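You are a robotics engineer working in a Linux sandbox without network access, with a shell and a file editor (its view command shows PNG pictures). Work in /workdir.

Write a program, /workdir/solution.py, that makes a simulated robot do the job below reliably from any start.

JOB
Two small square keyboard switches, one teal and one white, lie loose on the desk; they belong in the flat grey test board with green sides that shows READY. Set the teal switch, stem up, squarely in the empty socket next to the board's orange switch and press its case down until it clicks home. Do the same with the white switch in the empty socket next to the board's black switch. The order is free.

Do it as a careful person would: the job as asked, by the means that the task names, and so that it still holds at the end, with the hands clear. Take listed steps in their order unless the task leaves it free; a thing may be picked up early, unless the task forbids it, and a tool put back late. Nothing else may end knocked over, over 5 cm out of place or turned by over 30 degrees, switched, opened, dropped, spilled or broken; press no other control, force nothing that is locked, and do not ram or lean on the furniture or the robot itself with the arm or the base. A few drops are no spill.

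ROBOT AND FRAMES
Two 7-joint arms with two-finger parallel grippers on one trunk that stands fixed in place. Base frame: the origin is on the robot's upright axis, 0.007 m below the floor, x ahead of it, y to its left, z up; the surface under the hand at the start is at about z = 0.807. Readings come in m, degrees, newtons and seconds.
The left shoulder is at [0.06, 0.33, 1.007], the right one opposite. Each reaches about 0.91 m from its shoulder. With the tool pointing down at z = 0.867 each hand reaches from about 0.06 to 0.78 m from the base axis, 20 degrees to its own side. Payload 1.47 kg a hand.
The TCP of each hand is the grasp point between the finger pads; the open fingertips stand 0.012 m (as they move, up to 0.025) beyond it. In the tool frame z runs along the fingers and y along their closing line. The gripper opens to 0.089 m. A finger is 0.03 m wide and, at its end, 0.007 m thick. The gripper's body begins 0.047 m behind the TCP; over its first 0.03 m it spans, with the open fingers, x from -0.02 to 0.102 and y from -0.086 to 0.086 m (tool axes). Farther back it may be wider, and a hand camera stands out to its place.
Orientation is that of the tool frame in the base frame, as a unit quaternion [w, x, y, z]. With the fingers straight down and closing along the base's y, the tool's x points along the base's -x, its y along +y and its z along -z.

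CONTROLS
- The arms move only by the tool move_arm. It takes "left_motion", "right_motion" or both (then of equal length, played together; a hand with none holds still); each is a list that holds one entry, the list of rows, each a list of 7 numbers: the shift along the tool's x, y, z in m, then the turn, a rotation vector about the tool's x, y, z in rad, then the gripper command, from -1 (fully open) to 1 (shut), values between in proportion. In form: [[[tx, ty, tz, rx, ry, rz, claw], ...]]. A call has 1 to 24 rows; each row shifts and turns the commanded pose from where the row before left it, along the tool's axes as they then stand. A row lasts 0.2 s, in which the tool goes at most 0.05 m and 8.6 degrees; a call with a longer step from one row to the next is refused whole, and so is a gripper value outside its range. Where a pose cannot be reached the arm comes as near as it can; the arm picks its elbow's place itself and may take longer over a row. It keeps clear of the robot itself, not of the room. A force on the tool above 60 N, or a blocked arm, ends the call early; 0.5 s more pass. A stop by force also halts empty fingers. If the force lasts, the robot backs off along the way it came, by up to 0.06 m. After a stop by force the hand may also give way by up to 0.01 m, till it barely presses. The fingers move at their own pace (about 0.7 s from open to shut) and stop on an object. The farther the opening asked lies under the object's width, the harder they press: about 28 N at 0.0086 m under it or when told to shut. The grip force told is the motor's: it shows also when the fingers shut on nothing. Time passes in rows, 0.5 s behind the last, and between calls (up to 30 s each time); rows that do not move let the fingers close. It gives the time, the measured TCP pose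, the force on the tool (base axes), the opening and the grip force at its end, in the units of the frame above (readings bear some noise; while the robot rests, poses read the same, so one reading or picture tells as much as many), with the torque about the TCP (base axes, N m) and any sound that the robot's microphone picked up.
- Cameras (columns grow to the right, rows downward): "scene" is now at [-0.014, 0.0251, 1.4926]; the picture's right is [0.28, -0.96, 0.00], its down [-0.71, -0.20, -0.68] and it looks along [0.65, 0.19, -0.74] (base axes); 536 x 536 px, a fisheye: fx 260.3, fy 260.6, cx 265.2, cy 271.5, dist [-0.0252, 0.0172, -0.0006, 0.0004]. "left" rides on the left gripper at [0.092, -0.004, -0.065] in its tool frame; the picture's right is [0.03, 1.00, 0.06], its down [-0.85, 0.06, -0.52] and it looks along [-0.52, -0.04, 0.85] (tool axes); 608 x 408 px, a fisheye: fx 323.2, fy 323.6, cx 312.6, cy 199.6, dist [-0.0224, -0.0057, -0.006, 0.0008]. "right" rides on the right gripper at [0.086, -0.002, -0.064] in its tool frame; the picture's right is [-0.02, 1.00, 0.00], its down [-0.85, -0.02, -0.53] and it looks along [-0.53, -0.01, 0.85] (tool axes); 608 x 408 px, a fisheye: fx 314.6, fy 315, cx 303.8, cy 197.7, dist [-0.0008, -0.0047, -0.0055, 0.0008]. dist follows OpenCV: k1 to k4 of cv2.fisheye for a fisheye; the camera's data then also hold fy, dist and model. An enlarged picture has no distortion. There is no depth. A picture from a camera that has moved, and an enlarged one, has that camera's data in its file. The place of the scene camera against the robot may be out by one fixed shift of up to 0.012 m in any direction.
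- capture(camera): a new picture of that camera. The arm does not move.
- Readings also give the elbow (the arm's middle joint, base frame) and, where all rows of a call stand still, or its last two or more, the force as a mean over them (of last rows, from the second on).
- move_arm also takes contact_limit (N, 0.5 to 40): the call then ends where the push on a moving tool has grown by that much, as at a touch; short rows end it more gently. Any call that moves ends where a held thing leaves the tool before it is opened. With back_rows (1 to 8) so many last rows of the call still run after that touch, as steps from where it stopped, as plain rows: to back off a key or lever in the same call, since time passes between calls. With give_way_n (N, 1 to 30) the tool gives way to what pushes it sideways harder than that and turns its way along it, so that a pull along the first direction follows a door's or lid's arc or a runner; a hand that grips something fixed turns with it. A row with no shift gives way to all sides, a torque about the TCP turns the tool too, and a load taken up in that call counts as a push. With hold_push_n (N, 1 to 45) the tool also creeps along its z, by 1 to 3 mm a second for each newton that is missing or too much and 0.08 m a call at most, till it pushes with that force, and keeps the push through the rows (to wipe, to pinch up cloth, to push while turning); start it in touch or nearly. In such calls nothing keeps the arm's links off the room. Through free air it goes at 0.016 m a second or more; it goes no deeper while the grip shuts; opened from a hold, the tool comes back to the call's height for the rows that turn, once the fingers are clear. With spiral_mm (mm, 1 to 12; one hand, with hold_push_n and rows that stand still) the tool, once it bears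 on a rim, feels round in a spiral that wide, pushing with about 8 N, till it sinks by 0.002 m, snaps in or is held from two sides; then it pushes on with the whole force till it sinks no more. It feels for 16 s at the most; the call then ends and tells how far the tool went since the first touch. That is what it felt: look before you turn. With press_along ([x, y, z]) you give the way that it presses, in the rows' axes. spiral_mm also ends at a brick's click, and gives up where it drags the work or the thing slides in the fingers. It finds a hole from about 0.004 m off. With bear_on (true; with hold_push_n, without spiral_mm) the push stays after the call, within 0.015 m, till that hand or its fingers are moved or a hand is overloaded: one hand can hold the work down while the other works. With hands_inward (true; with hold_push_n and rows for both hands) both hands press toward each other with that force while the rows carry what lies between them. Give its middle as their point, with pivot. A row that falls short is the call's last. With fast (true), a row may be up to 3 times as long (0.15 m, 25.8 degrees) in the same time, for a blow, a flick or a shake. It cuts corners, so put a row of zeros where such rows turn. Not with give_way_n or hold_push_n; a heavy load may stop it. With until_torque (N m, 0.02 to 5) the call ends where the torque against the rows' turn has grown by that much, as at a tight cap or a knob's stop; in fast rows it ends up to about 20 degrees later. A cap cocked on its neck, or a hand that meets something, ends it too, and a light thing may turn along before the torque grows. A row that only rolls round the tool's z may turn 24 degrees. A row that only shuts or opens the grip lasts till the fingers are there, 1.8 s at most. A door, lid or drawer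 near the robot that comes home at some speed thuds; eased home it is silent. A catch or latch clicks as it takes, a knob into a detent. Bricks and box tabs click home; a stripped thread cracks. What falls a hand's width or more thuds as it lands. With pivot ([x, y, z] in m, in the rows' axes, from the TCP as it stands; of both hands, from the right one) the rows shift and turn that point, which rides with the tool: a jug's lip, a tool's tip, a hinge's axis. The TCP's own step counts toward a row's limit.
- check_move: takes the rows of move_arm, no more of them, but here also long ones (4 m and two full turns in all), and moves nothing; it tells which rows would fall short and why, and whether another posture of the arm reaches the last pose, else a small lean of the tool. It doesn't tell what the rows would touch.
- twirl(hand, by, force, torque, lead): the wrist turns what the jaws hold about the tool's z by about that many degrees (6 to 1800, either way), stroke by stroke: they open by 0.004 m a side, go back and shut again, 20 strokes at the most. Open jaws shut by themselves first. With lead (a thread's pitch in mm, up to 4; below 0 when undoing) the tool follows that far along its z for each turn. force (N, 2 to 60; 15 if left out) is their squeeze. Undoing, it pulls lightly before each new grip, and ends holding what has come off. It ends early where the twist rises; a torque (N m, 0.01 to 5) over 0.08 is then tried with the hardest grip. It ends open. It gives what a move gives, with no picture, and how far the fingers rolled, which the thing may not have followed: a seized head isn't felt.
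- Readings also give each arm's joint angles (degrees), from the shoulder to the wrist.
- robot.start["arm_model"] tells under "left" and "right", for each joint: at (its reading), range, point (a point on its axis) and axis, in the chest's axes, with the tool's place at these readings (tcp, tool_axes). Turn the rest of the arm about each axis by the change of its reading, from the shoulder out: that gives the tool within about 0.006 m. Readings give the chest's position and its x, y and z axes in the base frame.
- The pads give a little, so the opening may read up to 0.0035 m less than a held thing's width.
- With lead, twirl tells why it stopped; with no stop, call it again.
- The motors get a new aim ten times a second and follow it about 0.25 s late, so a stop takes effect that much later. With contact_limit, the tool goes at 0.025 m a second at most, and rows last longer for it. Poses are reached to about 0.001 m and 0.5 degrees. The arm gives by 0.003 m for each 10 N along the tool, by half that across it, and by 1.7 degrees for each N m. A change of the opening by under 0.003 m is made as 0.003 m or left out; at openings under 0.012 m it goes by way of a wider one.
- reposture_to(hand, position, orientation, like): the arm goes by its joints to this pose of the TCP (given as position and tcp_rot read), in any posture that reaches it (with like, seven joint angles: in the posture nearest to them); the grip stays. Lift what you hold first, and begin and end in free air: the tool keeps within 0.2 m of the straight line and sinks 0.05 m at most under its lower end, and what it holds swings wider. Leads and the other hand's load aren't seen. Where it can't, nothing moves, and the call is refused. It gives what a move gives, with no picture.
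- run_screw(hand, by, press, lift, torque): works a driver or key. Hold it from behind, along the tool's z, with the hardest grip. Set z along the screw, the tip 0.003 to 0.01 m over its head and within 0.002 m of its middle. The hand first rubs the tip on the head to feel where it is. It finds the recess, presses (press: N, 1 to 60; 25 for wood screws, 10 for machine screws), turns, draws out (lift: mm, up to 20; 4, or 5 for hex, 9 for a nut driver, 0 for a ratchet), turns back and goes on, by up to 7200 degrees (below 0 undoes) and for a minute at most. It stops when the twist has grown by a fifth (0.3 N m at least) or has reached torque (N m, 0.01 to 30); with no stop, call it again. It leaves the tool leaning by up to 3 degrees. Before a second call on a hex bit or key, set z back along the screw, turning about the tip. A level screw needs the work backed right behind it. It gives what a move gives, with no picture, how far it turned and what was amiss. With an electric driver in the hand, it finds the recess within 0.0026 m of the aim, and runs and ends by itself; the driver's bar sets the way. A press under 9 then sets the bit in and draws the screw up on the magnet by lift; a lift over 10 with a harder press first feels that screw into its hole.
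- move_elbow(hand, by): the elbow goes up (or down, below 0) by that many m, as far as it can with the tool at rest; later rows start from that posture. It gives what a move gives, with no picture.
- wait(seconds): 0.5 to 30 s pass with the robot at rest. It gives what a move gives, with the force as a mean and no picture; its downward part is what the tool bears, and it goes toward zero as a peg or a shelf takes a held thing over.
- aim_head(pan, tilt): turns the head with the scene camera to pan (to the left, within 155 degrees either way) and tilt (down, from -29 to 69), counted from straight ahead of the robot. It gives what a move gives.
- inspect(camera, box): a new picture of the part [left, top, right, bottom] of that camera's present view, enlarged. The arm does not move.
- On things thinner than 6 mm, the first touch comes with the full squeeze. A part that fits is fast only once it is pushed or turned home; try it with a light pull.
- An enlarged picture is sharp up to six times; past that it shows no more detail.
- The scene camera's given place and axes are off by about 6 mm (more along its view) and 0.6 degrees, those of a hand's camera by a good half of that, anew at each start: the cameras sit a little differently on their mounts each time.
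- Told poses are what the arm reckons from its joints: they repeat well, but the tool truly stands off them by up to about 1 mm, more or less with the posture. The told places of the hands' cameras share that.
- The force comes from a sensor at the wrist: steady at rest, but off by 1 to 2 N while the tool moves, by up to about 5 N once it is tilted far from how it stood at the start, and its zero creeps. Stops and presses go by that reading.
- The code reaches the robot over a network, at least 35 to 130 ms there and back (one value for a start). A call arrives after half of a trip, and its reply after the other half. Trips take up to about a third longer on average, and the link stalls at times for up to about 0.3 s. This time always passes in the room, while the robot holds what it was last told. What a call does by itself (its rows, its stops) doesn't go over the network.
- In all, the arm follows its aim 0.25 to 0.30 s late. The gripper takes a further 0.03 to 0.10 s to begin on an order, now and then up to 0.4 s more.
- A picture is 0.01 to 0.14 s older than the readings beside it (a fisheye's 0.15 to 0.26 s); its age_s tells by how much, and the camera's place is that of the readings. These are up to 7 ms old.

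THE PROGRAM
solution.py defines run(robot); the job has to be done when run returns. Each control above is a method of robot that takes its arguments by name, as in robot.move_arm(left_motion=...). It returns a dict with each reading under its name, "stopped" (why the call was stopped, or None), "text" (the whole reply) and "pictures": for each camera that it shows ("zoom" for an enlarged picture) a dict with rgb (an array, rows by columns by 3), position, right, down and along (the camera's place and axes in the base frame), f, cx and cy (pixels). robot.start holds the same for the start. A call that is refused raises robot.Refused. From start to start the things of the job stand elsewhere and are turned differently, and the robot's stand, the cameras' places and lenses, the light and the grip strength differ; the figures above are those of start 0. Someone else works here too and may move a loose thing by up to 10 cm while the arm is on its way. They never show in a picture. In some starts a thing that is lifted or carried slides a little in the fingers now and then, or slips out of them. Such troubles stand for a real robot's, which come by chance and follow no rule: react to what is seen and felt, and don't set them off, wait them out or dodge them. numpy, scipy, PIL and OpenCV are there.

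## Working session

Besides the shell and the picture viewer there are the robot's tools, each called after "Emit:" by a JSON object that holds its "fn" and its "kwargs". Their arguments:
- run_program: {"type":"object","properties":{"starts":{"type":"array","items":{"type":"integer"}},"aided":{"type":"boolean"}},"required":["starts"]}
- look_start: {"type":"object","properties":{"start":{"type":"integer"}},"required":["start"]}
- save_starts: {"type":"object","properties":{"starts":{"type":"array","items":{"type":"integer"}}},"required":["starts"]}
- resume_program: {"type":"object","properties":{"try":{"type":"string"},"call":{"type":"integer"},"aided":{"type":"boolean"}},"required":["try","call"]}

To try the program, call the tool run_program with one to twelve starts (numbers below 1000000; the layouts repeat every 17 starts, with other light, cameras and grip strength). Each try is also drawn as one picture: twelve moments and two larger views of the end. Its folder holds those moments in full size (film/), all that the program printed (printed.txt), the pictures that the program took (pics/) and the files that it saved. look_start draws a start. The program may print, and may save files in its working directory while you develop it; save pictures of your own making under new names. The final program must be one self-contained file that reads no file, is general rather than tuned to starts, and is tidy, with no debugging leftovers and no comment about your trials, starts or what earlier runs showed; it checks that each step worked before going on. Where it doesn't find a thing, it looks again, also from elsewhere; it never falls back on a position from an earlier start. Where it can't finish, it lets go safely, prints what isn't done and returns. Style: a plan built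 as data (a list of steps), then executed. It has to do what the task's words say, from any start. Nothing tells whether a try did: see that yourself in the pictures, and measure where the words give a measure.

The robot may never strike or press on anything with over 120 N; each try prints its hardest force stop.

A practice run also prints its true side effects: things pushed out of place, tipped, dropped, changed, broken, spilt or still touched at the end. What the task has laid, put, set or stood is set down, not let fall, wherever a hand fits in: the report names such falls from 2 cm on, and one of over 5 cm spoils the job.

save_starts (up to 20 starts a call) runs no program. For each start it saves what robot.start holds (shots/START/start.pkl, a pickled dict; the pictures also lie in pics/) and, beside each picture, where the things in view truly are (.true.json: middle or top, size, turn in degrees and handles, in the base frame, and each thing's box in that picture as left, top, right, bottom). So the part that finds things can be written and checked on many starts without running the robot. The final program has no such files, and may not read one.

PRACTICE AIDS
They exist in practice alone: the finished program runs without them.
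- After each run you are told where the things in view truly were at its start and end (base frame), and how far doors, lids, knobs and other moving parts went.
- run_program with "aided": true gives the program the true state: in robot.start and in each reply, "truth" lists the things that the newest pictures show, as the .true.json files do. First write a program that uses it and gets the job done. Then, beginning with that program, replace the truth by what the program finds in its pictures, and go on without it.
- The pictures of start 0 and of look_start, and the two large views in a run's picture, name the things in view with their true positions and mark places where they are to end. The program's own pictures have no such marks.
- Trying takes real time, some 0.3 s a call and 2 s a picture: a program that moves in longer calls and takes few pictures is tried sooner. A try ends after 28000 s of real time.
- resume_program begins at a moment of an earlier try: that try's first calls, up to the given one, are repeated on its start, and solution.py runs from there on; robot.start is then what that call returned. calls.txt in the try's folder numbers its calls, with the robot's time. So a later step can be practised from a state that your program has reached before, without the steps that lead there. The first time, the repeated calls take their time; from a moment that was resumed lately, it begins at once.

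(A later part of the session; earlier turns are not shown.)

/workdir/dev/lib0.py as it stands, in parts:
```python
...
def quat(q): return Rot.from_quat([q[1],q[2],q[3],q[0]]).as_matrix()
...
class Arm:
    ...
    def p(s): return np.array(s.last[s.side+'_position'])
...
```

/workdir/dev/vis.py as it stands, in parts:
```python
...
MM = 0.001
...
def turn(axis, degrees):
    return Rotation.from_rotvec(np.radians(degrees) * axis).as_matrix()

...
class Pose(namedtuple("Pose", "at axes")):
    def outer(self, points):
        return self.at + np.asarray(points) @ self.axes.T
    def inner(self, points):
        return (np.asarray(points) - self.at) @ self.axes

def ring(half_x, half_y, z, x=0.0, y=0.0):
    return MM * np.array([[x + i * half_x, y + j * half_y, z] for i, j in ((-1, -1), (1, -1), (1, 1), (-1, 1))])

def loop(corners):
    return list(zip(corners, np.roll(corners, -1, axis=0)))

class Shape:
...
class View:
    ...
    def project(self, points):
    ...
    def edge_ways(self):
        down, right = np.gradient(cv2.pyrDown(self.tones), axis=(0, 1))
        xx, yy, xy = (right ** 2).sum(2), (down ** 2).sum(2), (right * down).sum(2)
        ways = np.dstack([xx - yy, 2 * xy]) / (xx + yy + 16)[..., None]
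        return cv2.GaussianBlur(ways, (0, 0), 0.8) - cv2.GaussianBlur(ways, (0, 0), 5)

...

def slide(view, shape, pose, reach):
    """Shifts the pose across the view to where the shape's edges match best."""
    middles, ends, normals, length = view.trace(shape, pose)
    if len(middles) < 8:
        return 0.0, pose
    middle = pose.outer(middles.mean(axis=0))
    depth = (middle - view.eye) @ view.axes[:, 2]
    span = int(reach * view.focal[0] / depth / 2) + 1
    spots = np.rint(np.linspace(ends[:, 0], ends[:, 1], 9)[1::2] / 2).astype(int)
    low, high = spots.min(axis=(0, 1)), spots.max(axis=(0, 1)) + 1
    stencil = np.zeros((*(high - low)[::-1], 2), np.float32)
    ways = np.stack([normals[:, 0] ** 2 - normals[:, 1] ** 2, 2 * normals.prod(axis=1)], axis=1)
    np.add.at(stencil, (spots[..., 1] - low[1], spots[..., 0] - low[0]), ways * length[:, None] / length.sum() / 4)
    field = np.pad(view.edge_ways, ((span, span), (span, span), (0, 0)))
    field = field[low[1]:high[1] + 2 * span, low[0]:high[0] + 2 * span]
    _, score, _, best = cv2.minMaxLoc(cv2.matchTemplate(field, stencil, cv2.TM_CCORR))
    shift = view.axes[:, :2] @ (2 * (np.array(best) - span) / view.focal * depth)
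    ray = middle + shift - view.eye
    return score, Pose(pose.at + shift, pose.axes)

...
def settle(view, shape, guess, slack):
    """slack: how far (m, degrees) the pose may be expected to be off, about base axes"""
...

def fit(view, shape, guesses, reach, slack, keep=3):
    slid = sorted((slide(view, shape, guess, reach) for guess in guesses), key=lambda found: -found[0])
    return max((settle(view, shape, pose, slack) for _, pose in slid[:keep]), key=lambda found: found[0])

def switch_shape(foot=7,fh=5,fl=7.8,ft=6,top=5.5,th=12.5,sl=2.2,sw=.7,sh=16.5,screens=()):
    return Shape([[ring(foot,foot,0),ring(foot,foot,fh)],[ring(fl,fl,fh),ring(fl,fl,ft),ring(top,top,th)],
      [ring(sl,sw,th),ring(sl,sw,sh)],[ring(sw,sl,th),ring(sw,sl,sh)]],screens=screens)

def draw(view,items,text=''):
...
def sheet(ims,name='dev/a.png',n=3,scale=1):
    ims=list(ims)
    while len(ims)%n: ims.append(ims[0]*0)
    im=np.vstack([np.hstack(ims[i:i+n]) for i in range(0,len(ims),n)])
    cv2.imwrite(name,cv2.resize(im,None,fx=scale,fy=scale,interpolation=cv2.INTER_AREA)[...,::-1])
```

View /workdir/dev/a.png

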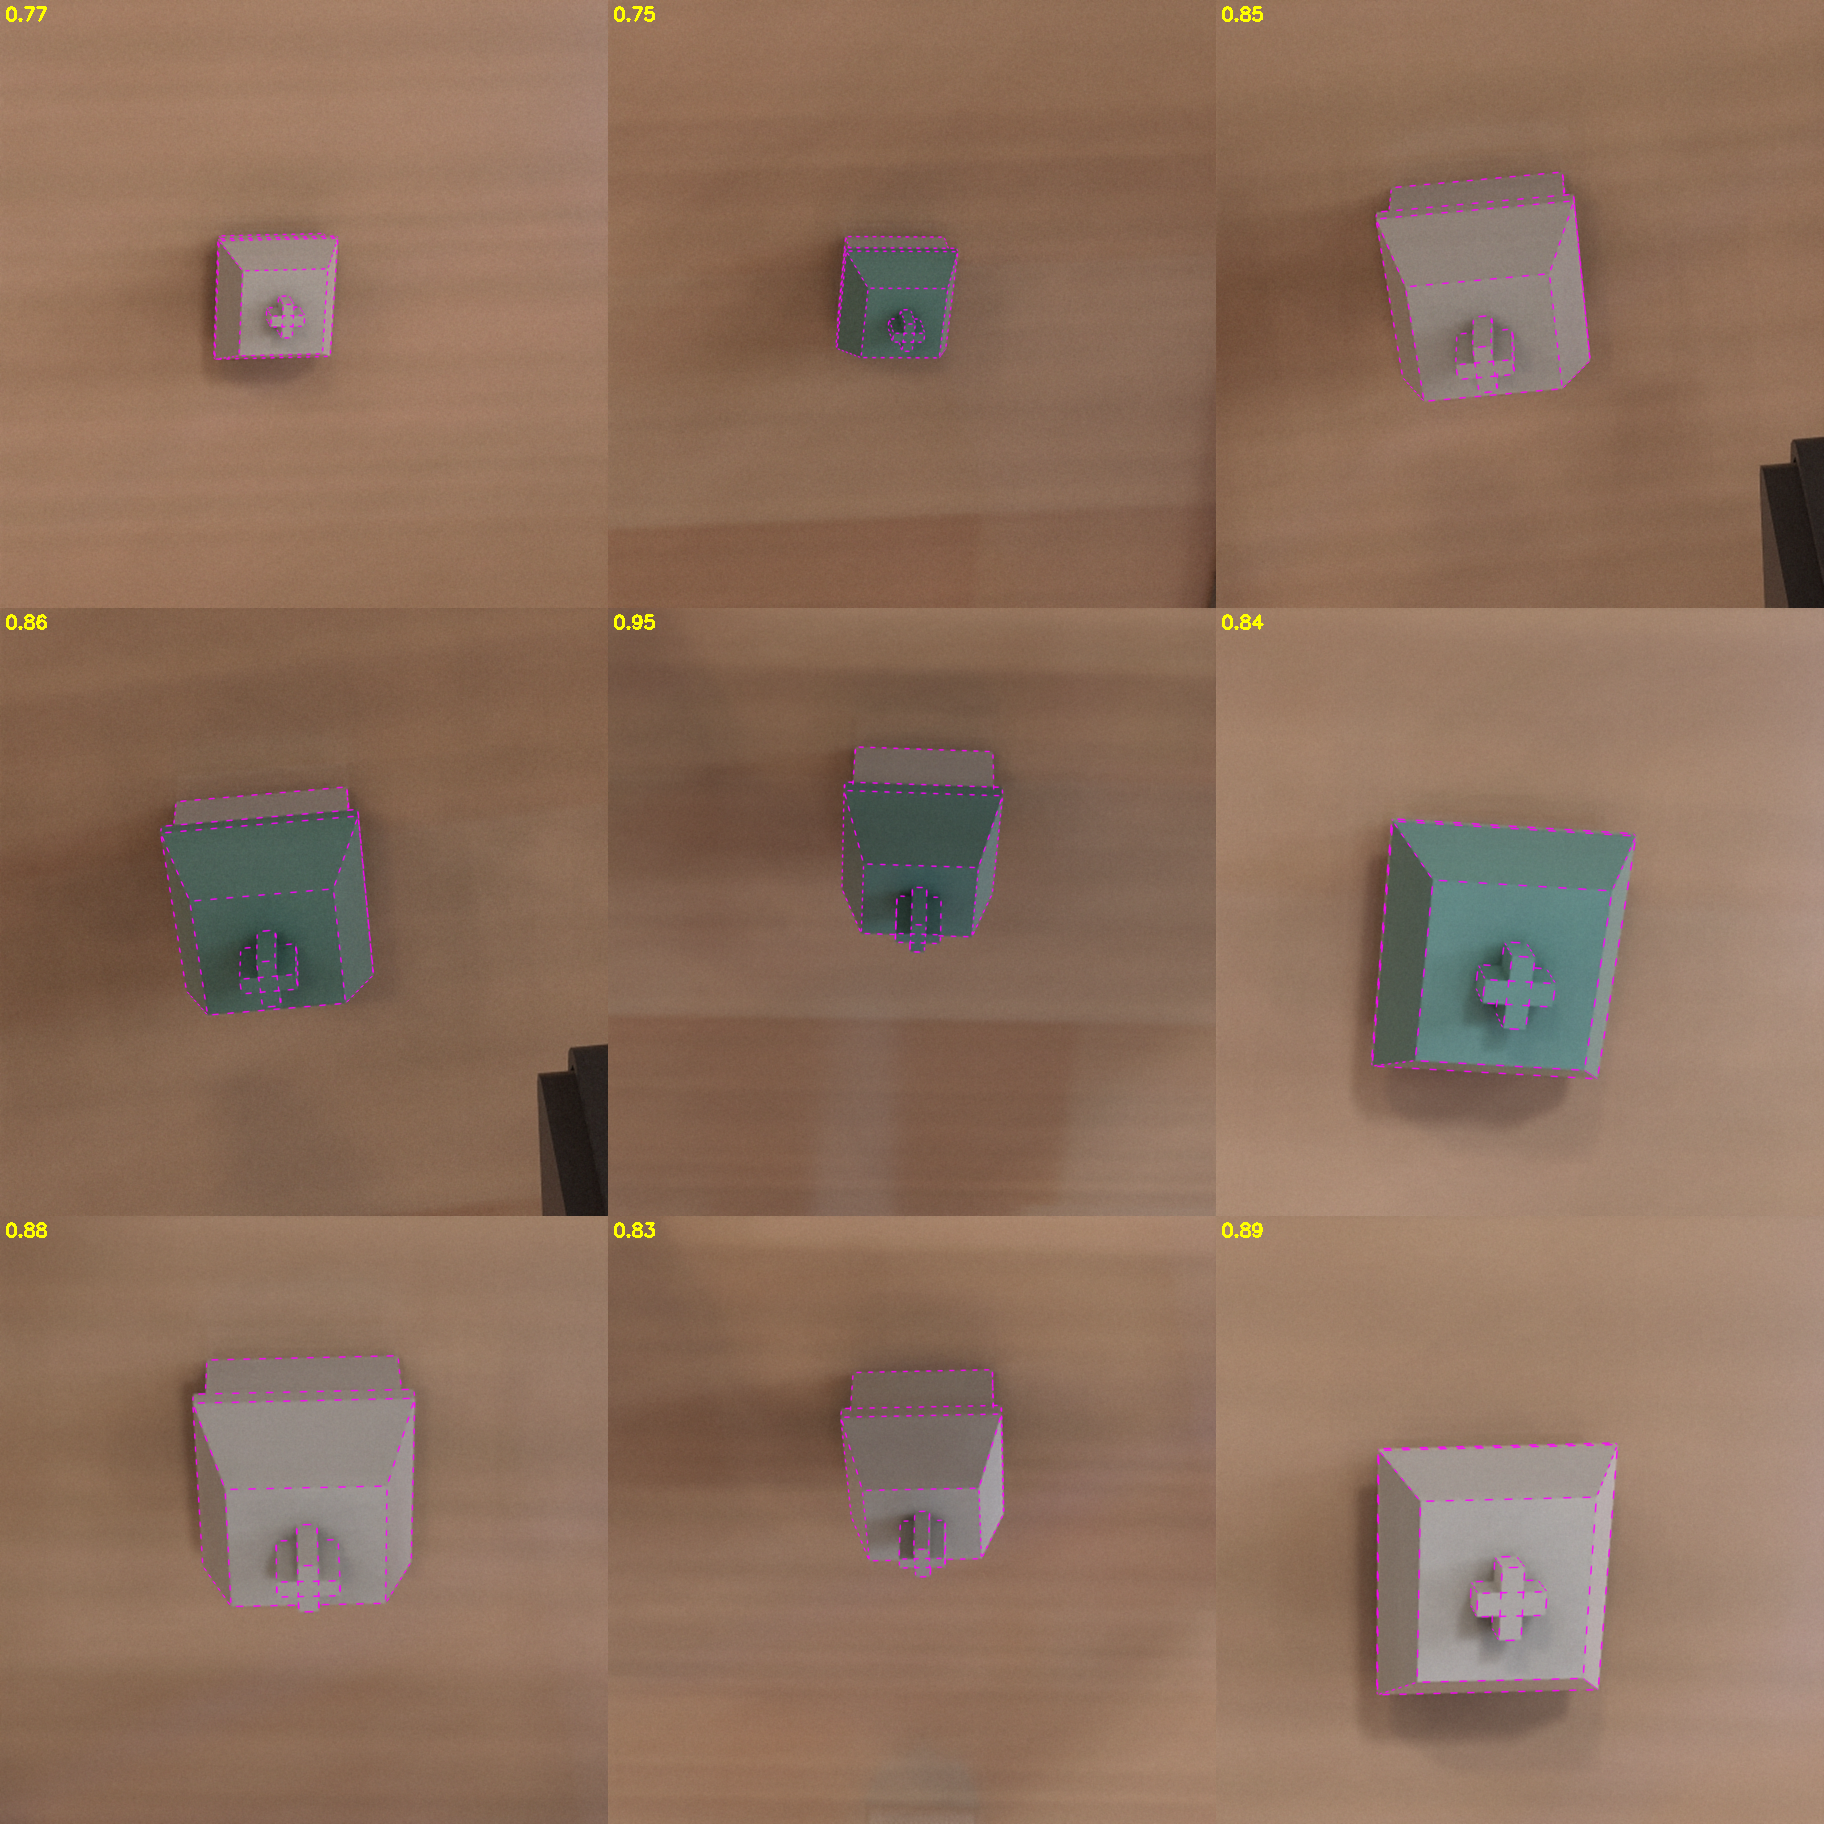

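```bash
cd /workdir; cat > dev/cal2.py <<'E'
import sys; sys.path.insert(0,'dev')
from vis import *
from lib0 import quat
import pickle,glob,time
from scipy.optimize import least_squares
np.set_printoptions(suppress=True,precision=3,linewidth=170)
SW=switch_shape(7,4.95,7.8,5.96,5.5,12.46,2.15,.7,16.44)
def bundle(make,dims,data,slack,prior,its=3):
    dims=np.array(dims,float); n=len(dims); d0=dims.copy()
    for it in range(its):
        obs=[]; ims=[]
        for d in data:
            S=make(dims,d)
            if it==0: q,d['pose']=fit(d['v'],S,d['guess'],d.get('reach',0.015),slack)
            else: q,d['pose']=settle(d['v'],S,Pose(d['pose'].at,d['guess'][0].axes),slack)
            if it==its-1: print(d['f'],round(q,2),d['guess'][0].inner(d['pose'].at)*1000,Rotation.from_matrix(d['guess'][0].axes.T@d['pose'].axes).as_rotvec(degrees=True))
            obs.append(d['v'].obs); ims.append(draw(d['v'],[(S,d['pose'])],f'{q:.2f}'))
        def res(x):
            out=[(x[:n]-d0)*0.3]; cache={}
            for i,(d,o) in enumerate(zip(data,obs)):
                key=d.get('key')
                if key not in cache: cache[key]=make(x[:n],d).lines
                L=cache[key]
                c=x[n+6*i:n+6+6*i]; p=Pose(d['pose'].at+c[:3]*MM,Rotation.from_rotvec(c[3:],degrees=True).as_matrix()@d['pose'].axes)
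                k=o[0][:,0].astype(int); t=o[0][:,1:]
                out.append(((d['v'].project(p.outer(L[k,0]*(1-t)+L[k,1]*t))*o[1]).sum(1)-o[2])*np.sqrt(o[3]))
                out.append(Rotation.from_matrix(d['guess'][0].axes.T@p.axes).as_rotvec(degrees=True)/0.3)
                out.append((p.at-d['guess'][0].at)/prior); d['new']=p
            return np.concatenate(out)
        s=least_squares(res,np.r_[dims,np.zeros(6*len(data))],max_nfev=6); dims=s.x[:n]; res(s.x); print(dims,s.fun.std())
        for d in data: d['pose']=d['new']
    return ims
def sock(x,d):
    h,dep,seat=x; 
    walls=[[ring(4,20,-5,x=s*(h+4)),ring(4,20,0,x=s*(h+4))] for s in(-1,1)]+[[ring(20,4,-5,y=s*(h+4)),ring(20,4,0,y=s*(h+4))] for s in(-1,1)]
    if d['key']: 
        sol=[[ring(7,7,0),ring(7,7,4.95)],[ring(7.8,7.8,4.95),ring(7.8,7.8,5.96),ring(5.5,5.5,12.46)],[ring(2.15,.7,12.46),ring(2.15,.7,16.44)],[ring(.7,2.15,12.46),ring(.7,2.15,16.44)]]
        return Shape([[r-seat*MM*Z for r in s] for s in sol],lines=loop(ring(h,h,0)),screens=walls)
    return Shape(lines=loop(ring(h,h,0))+loop(ring(h,h,-dep)),screens=walls)
data=[]
for f in sorted(glob.glob('runs/009*/*_s[012].pkl')):
    r=pickle.load(open(f,'rb')); v=View(r['pictures']['zoom']); ray=(r['P']-v.eye)/np.linalg.norm(r['P']-v.eye)
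    data.append(dict(f=f,v=v,key='s1.' in f,guess=[Pose(r['P']+ray*k,turn(Z,r['board']['yaw'])) for k in(0,-.006,.006)]))
ims=bundle(sock,[8.3,3.5,3.5],data,np.array([.01,.01,.01,.5,.5,2]),1)
def fing(x,d):
    tx,tz,tb,py,pz,ry,rz=x; w=d['w']/2
    L=[[(tx,w+2.6,tz),(tx,w+5.4,tz)],[(16,w+tb,-3),(16,w+tb,-12)],[(-12,w+py,pz),(12,w+py,pz)],[(-15,w+ry,-4),(-15,w+ry,-20)],[(9,w+7,rz),(9,w+9.5,rz)]]
    L=np.array(L)*MM
    return Shape(lines=np.concatenate([L,L*[1,-1,1]]))
data=[]
for f in sorted(glob.glob('runs/009*/*_fing*.pkl')):
    r=pickle.load(open(f,'rb')); side='left' if 'left' in f else 'right'
    v=View(r['pictures']['zoom']); P=r['P']-[0,0,.0082]
    q,pose=fit(v,SW,[Pose(P,turn(Z,y)) for y in range(0,90,5)],0.015,np.array([.01,.01,.01,.5,.5,10]))
    v=View(r['pictures']['zoom'],P-pose.at); l=r['last']; T=Pose(np.array(l[side+'_position']),quat(l[side+'_tcp_rot']))
    data.append(dict(f=f,v=v,w=l[side+'_grip_width']*1000,key=l[side+'_grip_width'],guess=[Pose(T.outer([0,0,.024]),T.axes)],reach=.0015))
ims2=bundle(fing,[15.4,-.6,6,0,-1,0,-8],data,np.array([.002,.002,.002,.3,.3,.3]),.0005,4)
sheet(ims[:3]+ims2[::2][:6])
E
time python3 dev/cal2.py
```

```text
[8.339 3.625 3.421] 0.5514624577052871
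[8.388 3.863 3.447] 0.4768477134925105
runs/009_start12/left_s0.pkl 1.0 [5.664 2.796 5.897] [-0.023 -0.334  0.589]
runs/009_start12/left_s1.pkl 0.41 [-1.47   2.856 -5.535] [-1.494 -1.008  0.651]
runs/009_start12/left_s2.pkl 1.0 [5.45  3.245 5.798] [-0.022 -0.364  0.6  ]
runs/009_start12/right_s0.pkl 1.0 [-1.633  1.468 -2.883] [-0.52  -0.351  0.181]
runs/009_start12/right_s1.pkl 0.4 [3.789 1.419 3.14 ] [-0.47  -0.168  0.161]
runs/009_start12/right_s2.pkl 1.0 [-1.661  2.023 -3.109] [-0.494 -0.36   0.163]
runs/009_start3/left_s0.pkl 1.0 [-0.158  2.995 -1.893] [ 0.001  0.606 -0.289]
runs/009_start3/left_s1.pkl 0.94 [ 0.121  2.739 -2.875] [ 0.018  0.341 -0.192]
runs/009_start3/left_s2.pkl 1.0 [ 0.     2.832 -2.475] [ 0.034  0.569 -0.279]
runs/009_start3/right_s0.pkl 0.46 [  0.504  -4.302 -12.428] [ 0.134 -0.168  0.049]
runs/009_start3/right_s1.pkl 0.98 [ 1.261  4.229 -0.839] [-0.043 -0.001 -0.101]
runs/009_start3/right_s2.pkl 0.49 [  0.187  -3.023 -10.407] [ 0.974  0.085 -0.108]
runs/009_start5/left_s0.pkl 0.83 [-0.328  2.543 -3.902] [-0.057  0.524 -0.382]
runs/009_start5/left_s1.pkl 0.36 [-5.327  2.265  1.87 ] [-0.161  0.386 -0.361]
runs/009_start5/left_s2.pkl 0.9 [-0.634  1.853 -3.696] [-0.257  0.582 -0.444]
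runs/009_start5/right_s0.pkl 0.89 [-1.995  1.277 -2.273] [-0.007  0.342 -0.059]
runs/009_start5/right_s1.pkl 0.95 [-1.718  0.907 -3.002] [-0.23   0.028 -0.119]
runs/009_start5/right_s2.pkl 0.89 [-2.125  0.376 -2.536] [ 0.055  0.373 -0.017]
runs/009_start9/left_s0.pkl 0.77 [-0.048  3.633 -1.834] [-0.184  0.156  0.026]
runs/009_start9/left_s1.pkl 0.94 [ 0.128  3.682 -2.486] [ 0.076 -0.005  0.145]
runs/009_start9/left_s2.pkl 0.77 [ 0.241  3.581 -1.772] [-0.027  0.164  0.104]
runs/009_start9/right_s0.pkl 0.6 [-1.493  5.243 -0.383] [-0.105  1.616  0.11 ]
runs/009_start9/right_s1.pkl 0.95 [-4.82   4.939  3.312] [-0.095 -0.093  0.021]
runs/009_start9/right_s2.pkl 0.44 [-0.77   5.325 -1.511] [1.397 1.518 1.521]
[8.403 3.951 3.459] 0.45708739448697827
[15.864 -0.221  6.196  0.129 -0.232  0.115 -7.243] 0.5526625798719532
[16.436 -0.955  6.168  0.115 -0.414  0.126 -7.319] 0.5996320235574758
[17.041 -1.696  6.142  0.098 -0.566  0.134 -7.357] 0.5975681592251282
runs/009_start12/left_fing0.pkl 0.29 [0.856 1.972 0.256] [ 0.099  0.019 -0.046]
runs/009_start12/left_fing1.pkl 0.26 [0.775 1.882 0.322] [ 0.214 -0.01  -0.454]
runs/009_start12/right_fing0.pkl 0.11 [-0.459  0.156 -1.725] [-0.143 -0.001  0.061]
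runs/009_start12/right_fing1.pkl 0.15 [-0.697  1.265  1.13 ] [-0.003  0.034 -0.126]
runs/009_start3/left_fing0.pkl 0.03 [ 0.426 -0.457 -0.385] [ 0.081 -0.001 -0.168]
runs/009_start3/left_fing1.pkl 0.21 [-0.808  0.229  0.521] [ 0.058  0.032 -0.035]
runs/009_start3/right_fing0.pkl 0.16 [ 1.712 -1.833  0.121] [ 0.034  0.012 -0.179]
runs/009_start5/left_fing0.pkl 0.09 [1.097 1.751 0.789] [0.063 0.003 0.166]
runs/009_start5/left_fing1.pkl 0.21 [-1.277  0.675  1.96 ] [0.235 0.019 0.107]
runs/009_start5/right_fing0.pkl 0.09 [-4.889 -1.609  0.031] [-0.102  0.002  0.227]
runs/009_start9/left_fing0.pkl 0.18 [-0.111  2.16  -2.731] [-0.031  0.008  0.027]
runs/009_start9/left_fing1.pkl 0.12 [0.817 1.011 0.465] [-0.086 -0.006  0.181]
runs/009_start9/right_fing0.pkl 0.26 [ 2.618 -1.336 -1.394] [0.061 0.003 0.01 ]
runs/009_start9/right_fing1.pkl 0.26 [ 1.278 -1.782  0.166] [0.027 0.019 0.025]
[17.308 -1.996  6.132  0.099 -0.594  0.142 -7.363] 0.5974628099837135
real	0m14.634s
user	0m18.295s
sys	0m0.168s
```

View /workdir/dev/a.png

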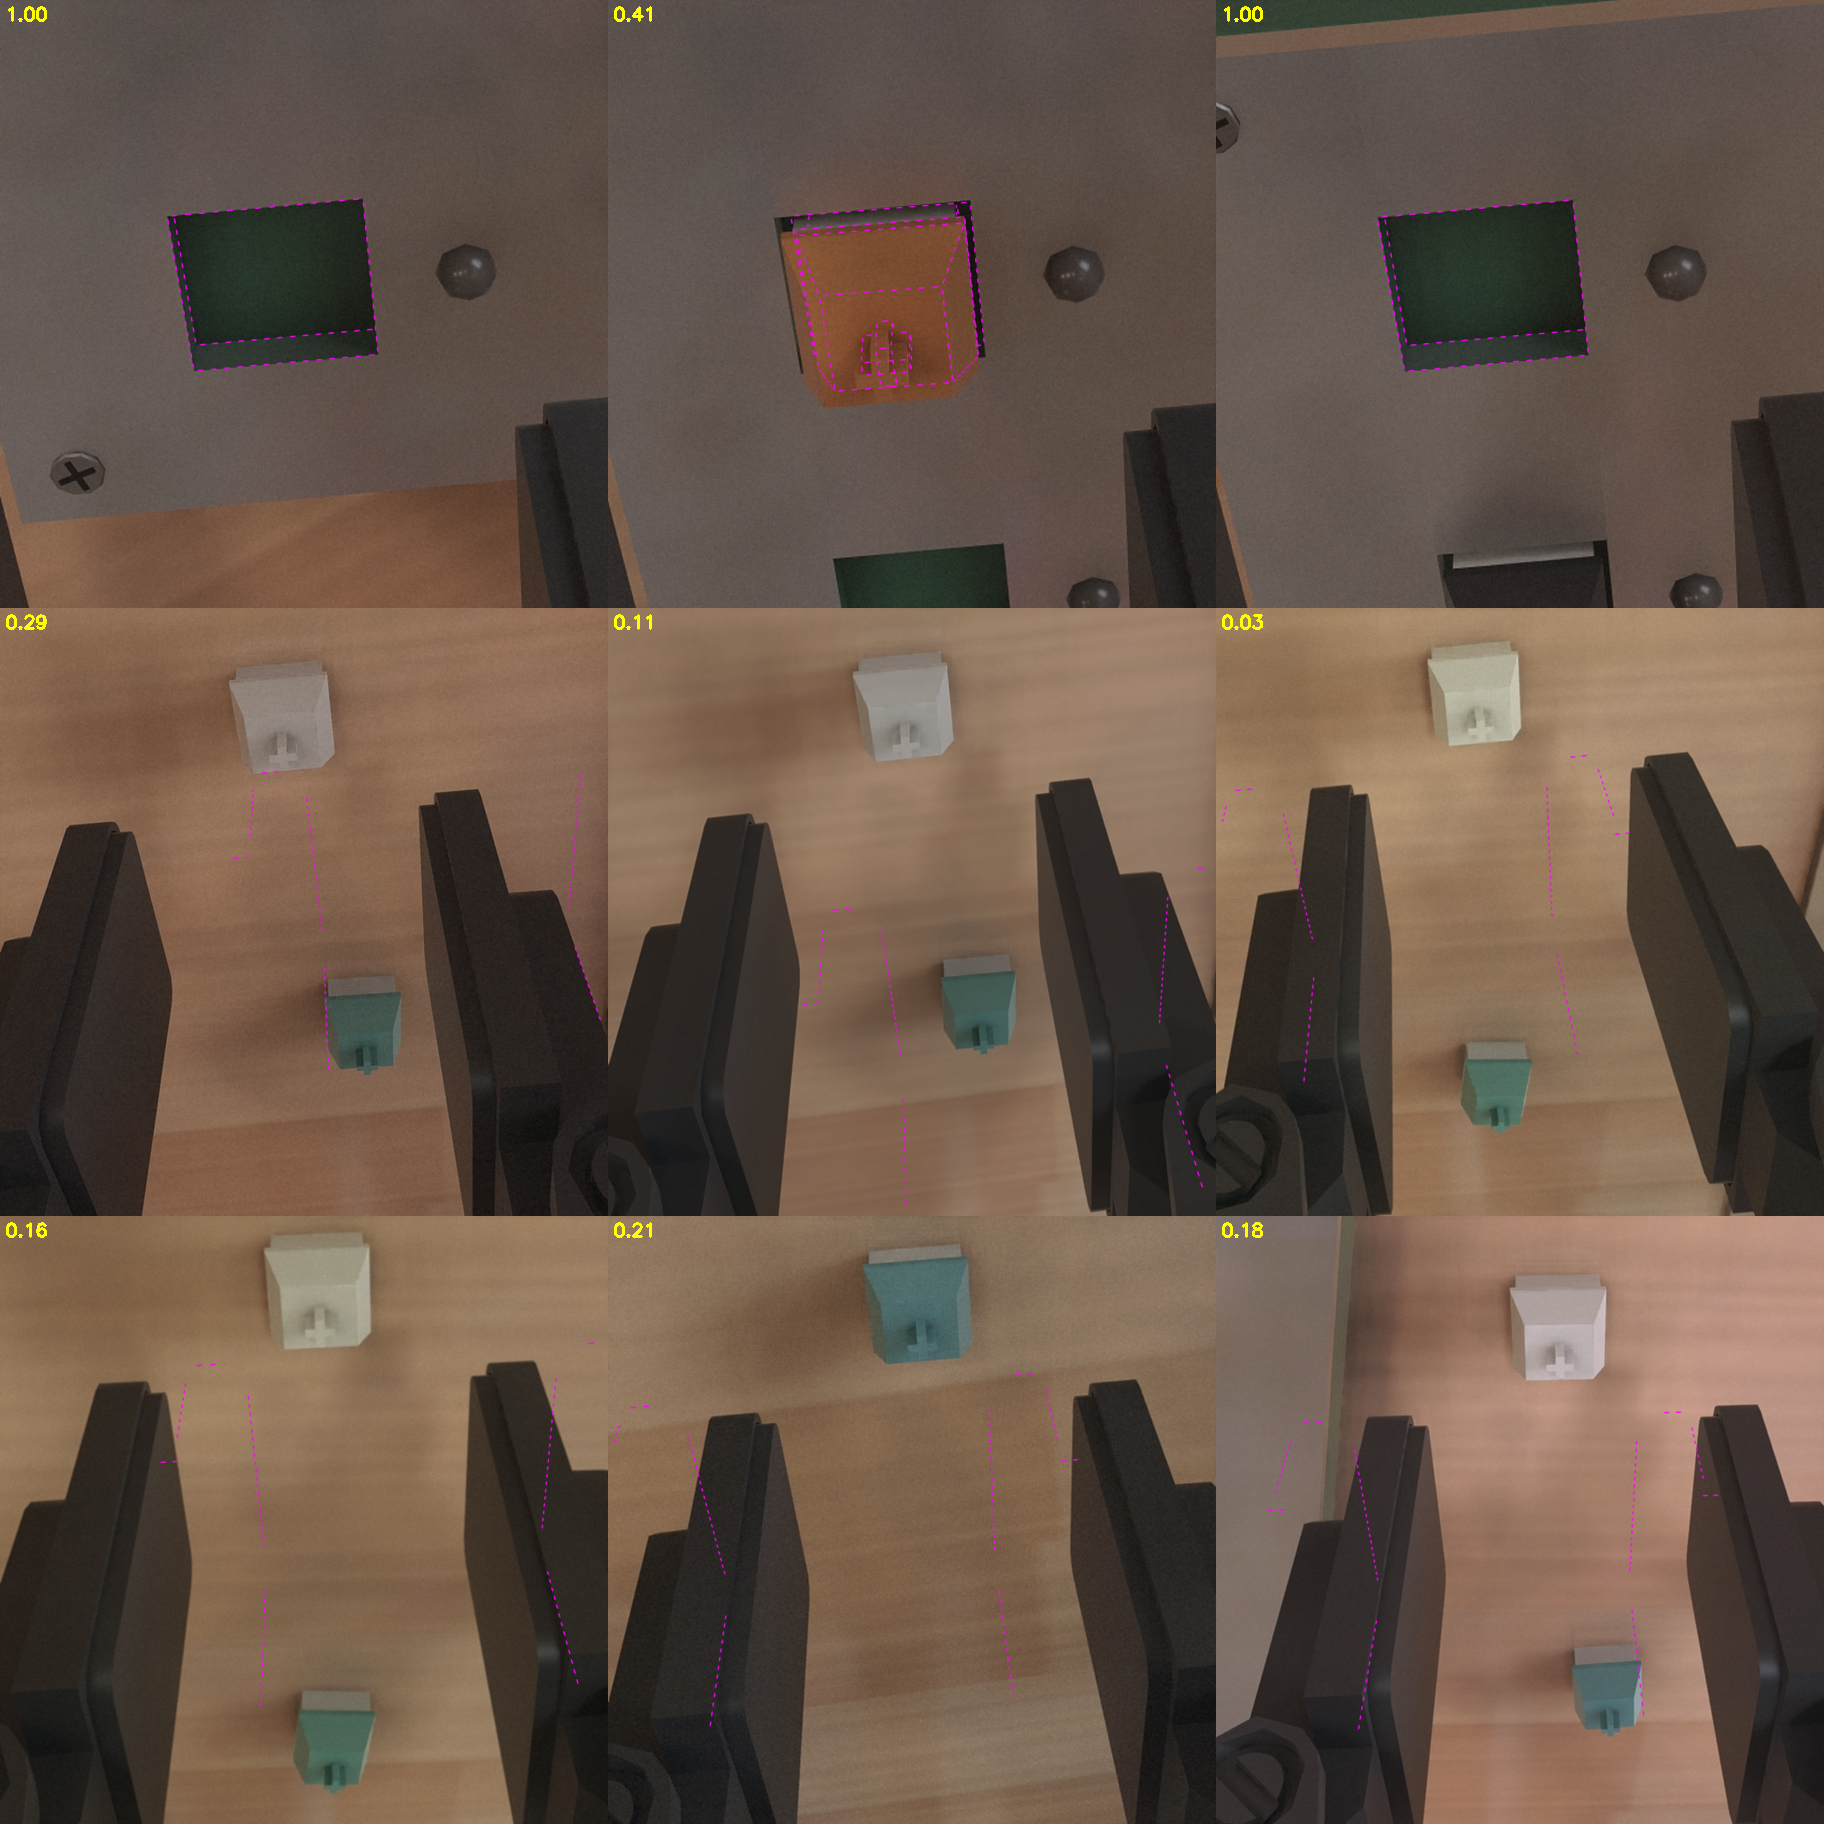

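```bash
cd /workdir; python3 - <<'E'
s=open('dev/vis.py').read()
a=s.index('def fit('); b=s.index('def switch_shape')
s=s[:a]+'''def best(found, count):
    return [pose for _, pose in sorted(found, key=lambda entry: -entry[0])[:count]]

def fit(view, shape, guesses, reach, slack, depth=0.012):
    poses = best((slide(view, shape, guess, reach, 2) for guess in guesses), 3)
    def deeper(pose, by):
        ray = pose.at - view.eye
        return Pose(pose.at + by * ray / np.linalg.norm(ray), pose.axes)
    poses = best((slide(view, shape, deeper(pose, by), 0.004, 1) for pose in poses for by in np.linspace(-depth,depth,7)), 4)
    poses = [slide(view, shape, pose, 0.002, 1)[1] for pose in poses]
    return max((settle(view, shape, pose, slack) for pose in poses), key=lambda found: found[0])

'''+s[b:]
s=s.replace('''        return cv2.GaussianBlur(ways, (0, 0), 0.8) - cv2.GaussianBlur(ways, (0, 0), 5)''','''        return {k:cv2.GaussianBlur(ways, (0, 0), k) - cv2.GaussianBlur(ways, (0, 0), 5*k) for k in (1,2)}''')
s=s.replace('def slide(view, shape, pose, reach):','def slide(view, shape, pose, reach, blur):').replace('np.pad(view.edge_ways,','np.pad(view.edge_ways[blur],')
open('dev/vis.py','w').write(s)
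s=open('dev/cal2.py').read()
s=s.replace("[Pose(r['P']+ray*k,turn(Z,r['board']['yaw'])) for k in(0,-.006,.006)]","[Pose(r['P']-.003*Z,turn(Z,r['board']['yaw']))]").replace('[8.3,3.5,3.5]','[8.4,4,3.5]')
s=s.replace("P=r['P']-[0,0,.0082]","P=np.array(r['sw'][int(f[-5])]['centre'])-[0,0,.0082]")
open('dev/cal2.py','w').write(s)
E
time python3 dev/cal2.py
```

```text
[8.408 4.012 3.475] 0.519175884337882
[8.41  3.988 3.471] 0.44867457881577755
runs/009_start12/left_s0.pkl 1.0 [5.382 2.827 8.505] [ 0.086 -0.099  0.563]
runs/009_start12/left_s1.pkl 0.42 [-1.513  2.873 -2.59 ] [-1.21  -1.096  0.61 ]
runs/009_start12/left_s2.pkl 1.0 [5.167 3.278 8.408] [ 0.097 -0.117  0.573]
runs/009_start12/right_s0.pkl 0.99 [-1.992  1.49  -0.359] [-0.413 -0.063  0.152]
runs/009_start12/right_s1.pkl 0.96 [-2.215  1.814 -0.522] [-0.192 -0.058  0.104]
runs/009_start12/right_s2.pkl 1.0 [-1.979  2.043 -0.528] [-0.426 -0.096  0.15 ]
runs/009_start3/left_s0.pkl 0.99 [-0.141  2.741  0.755] [-0.198  0.57  -0.284]
runs/009_start3/left_s1.pkl 0.94 [0.124 2.699 0.094] [ 0.011  0.332 -0.185]
runs/009_start3/left_s2.pkl 1.0 [0.018 2.58  0.176] [-0.164  0.52  -0.274]
runs/009_start3/right_s0.pkl 0.45 [ 0.532 -4.348 -9.325] [ 1.595 -0.032 -0.053]
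runs/009_start3/right_s1.pkl 0.98 [1.26  4.176 2.106] [-0.044 -0.006 -0.1  ]
runs/009_start3/right_s2.pkl 0.65 [ 0.216 -2.972 -7.312] [ 1.414  0.245 -0.197]
runs/009_start5/left_s0.pkl 0.85 [-0.032  2.542 -1.314] [-0.081  0.304 -0.386]
runs/009_start5/left_s1.pkl 0.94 [ 0.342  2.23  -1.646] [-0.038  0.394 -0.382]
runs/009_start5/left_s2.pkl 0.91 [-0.35   1.848 -1.091] [-0.308  0.361 -0.458]
runs/009_start5/right_s0.pkl 0.89 [-1.674  1.261  0.288] [-0.111  0.079 -0.095]
runs/009_start5/right_s1.pkl 0.95 [-1.673  0.903 -0.038] [-0.243  0.021 -0.124]
runs/009_start5/right_s2.pkl 0.88 [-1.786  0.355 -0.003] [-0.085  0.096 -0.065]
runs/009_start9/left_s0.pkl 0.77 [0.296 3.641 0.695] [-0.065 -0.112  0.066]
runs/009_start9/left_s1.pkl 0.95 [0.175 3.682 0.475] [ 0.073 -0.01   0.141]
runs/009_start9/left_s2.pkl 0.77 [0.573 3.587 0.778] [ 0.039 -0.102  0.135]
runs/009_start9/right_s0.pkl 0.89 [-4.548  4.867  6.15 ] [-0.288 -0.149 -0.059]
runs/009_start9/right_s1.pkl 0.95 [-4.776  4.942  6.278] [-0.091 -0.093  0.03 ]
runs/009_start9/right_s2.pkl 0.89 [-4.725  4.684  6.155] [-0.224 -0.14  -0.028]
[8.41 3.97 3.47] 0.43592959244837776
[16.659 -3.536  5.15  -0.675 -3.073 -0.391 -9.098] 1.9449058309627734
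[17.389 -4.466  5.059 -0.798 -3.645 -0.403 -9.177] 1.9641491449900672
[17.793 -4.869  5.013 -0.867 -3.971 -0.4   -9.097] 1.946884229108044
runs/009_start12/left_fing0.pkl 0.53 [ 1.537 -0.13  -3.14 ] [ 0.077 -0.073 -0.418]
runs/009_start12/left_fing1.pkl 0.39 [-5.544  0.869  7.034] [-0.359 -0.149  0.359]
runs/009_start12/right_fing0.pkl 0.5 [ 3.716 -0.316 -3.75 ] [-0.193  0.04   0.03 ]
runs/009_start12/right_fing1.pkl 0.6 [ 1.641 -0.193 -1.019] [-0.289 -0.024  0.22 ]
runs/009_start3/left_fing0.pkl 0.42 [-4.94  -1.018  6.13 ] [ 0.443 -0.133 -0.307]
runs/009_start3/left_fing1.pkl 0.45 [10.321  0.84  -9.437] [0.184 0.021 0.301]
runs/009_start3/right_fing0.pkl 0.43 [ 8.586 -0.625 -6.596] [-0.003 -0.034 -0.035]
runs/009_start5/left_fing0.pkl 0.43 [-7.39   1.043  7.996] [-0.316 -0.285  0.318]
runs/009_start5/left_fing1.pkl 0.45 [-7.332  1.096  7.932] [-0.267 -0.295  0.248]
runs/009_start5/right_fing0.pkl 0.44 [ 8.427  1.119 -6.071] [-0.105  0.275  0.06 ]
runs/009_start9/left_fing0.pkl 0.45 [-5.908 -0.978  6.193] [-0.07   0.046 -0.103]
runs/009_start9/left_fing1.pkl 0.52 [10.193 -1.557 -7.61 ] [ 0.623  0.452 -0.574]
runs/009_start9/right_fing0.pkl 0.4 [ 5.452  0.728 -5.689] [0.014 0.206 0.298]
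runs/009_start9/right_fing1.pkl 0.47 [-7.383  2.078  7.71 ] [ 0.286  0.139 -0.29 ]
[18.561 -5.806  4.979 -0.89  -4.118 -0.389 -9.117] 1.913858064302809
real	0m16.192s
user	0m20.586s
sys	0m0.188s
```

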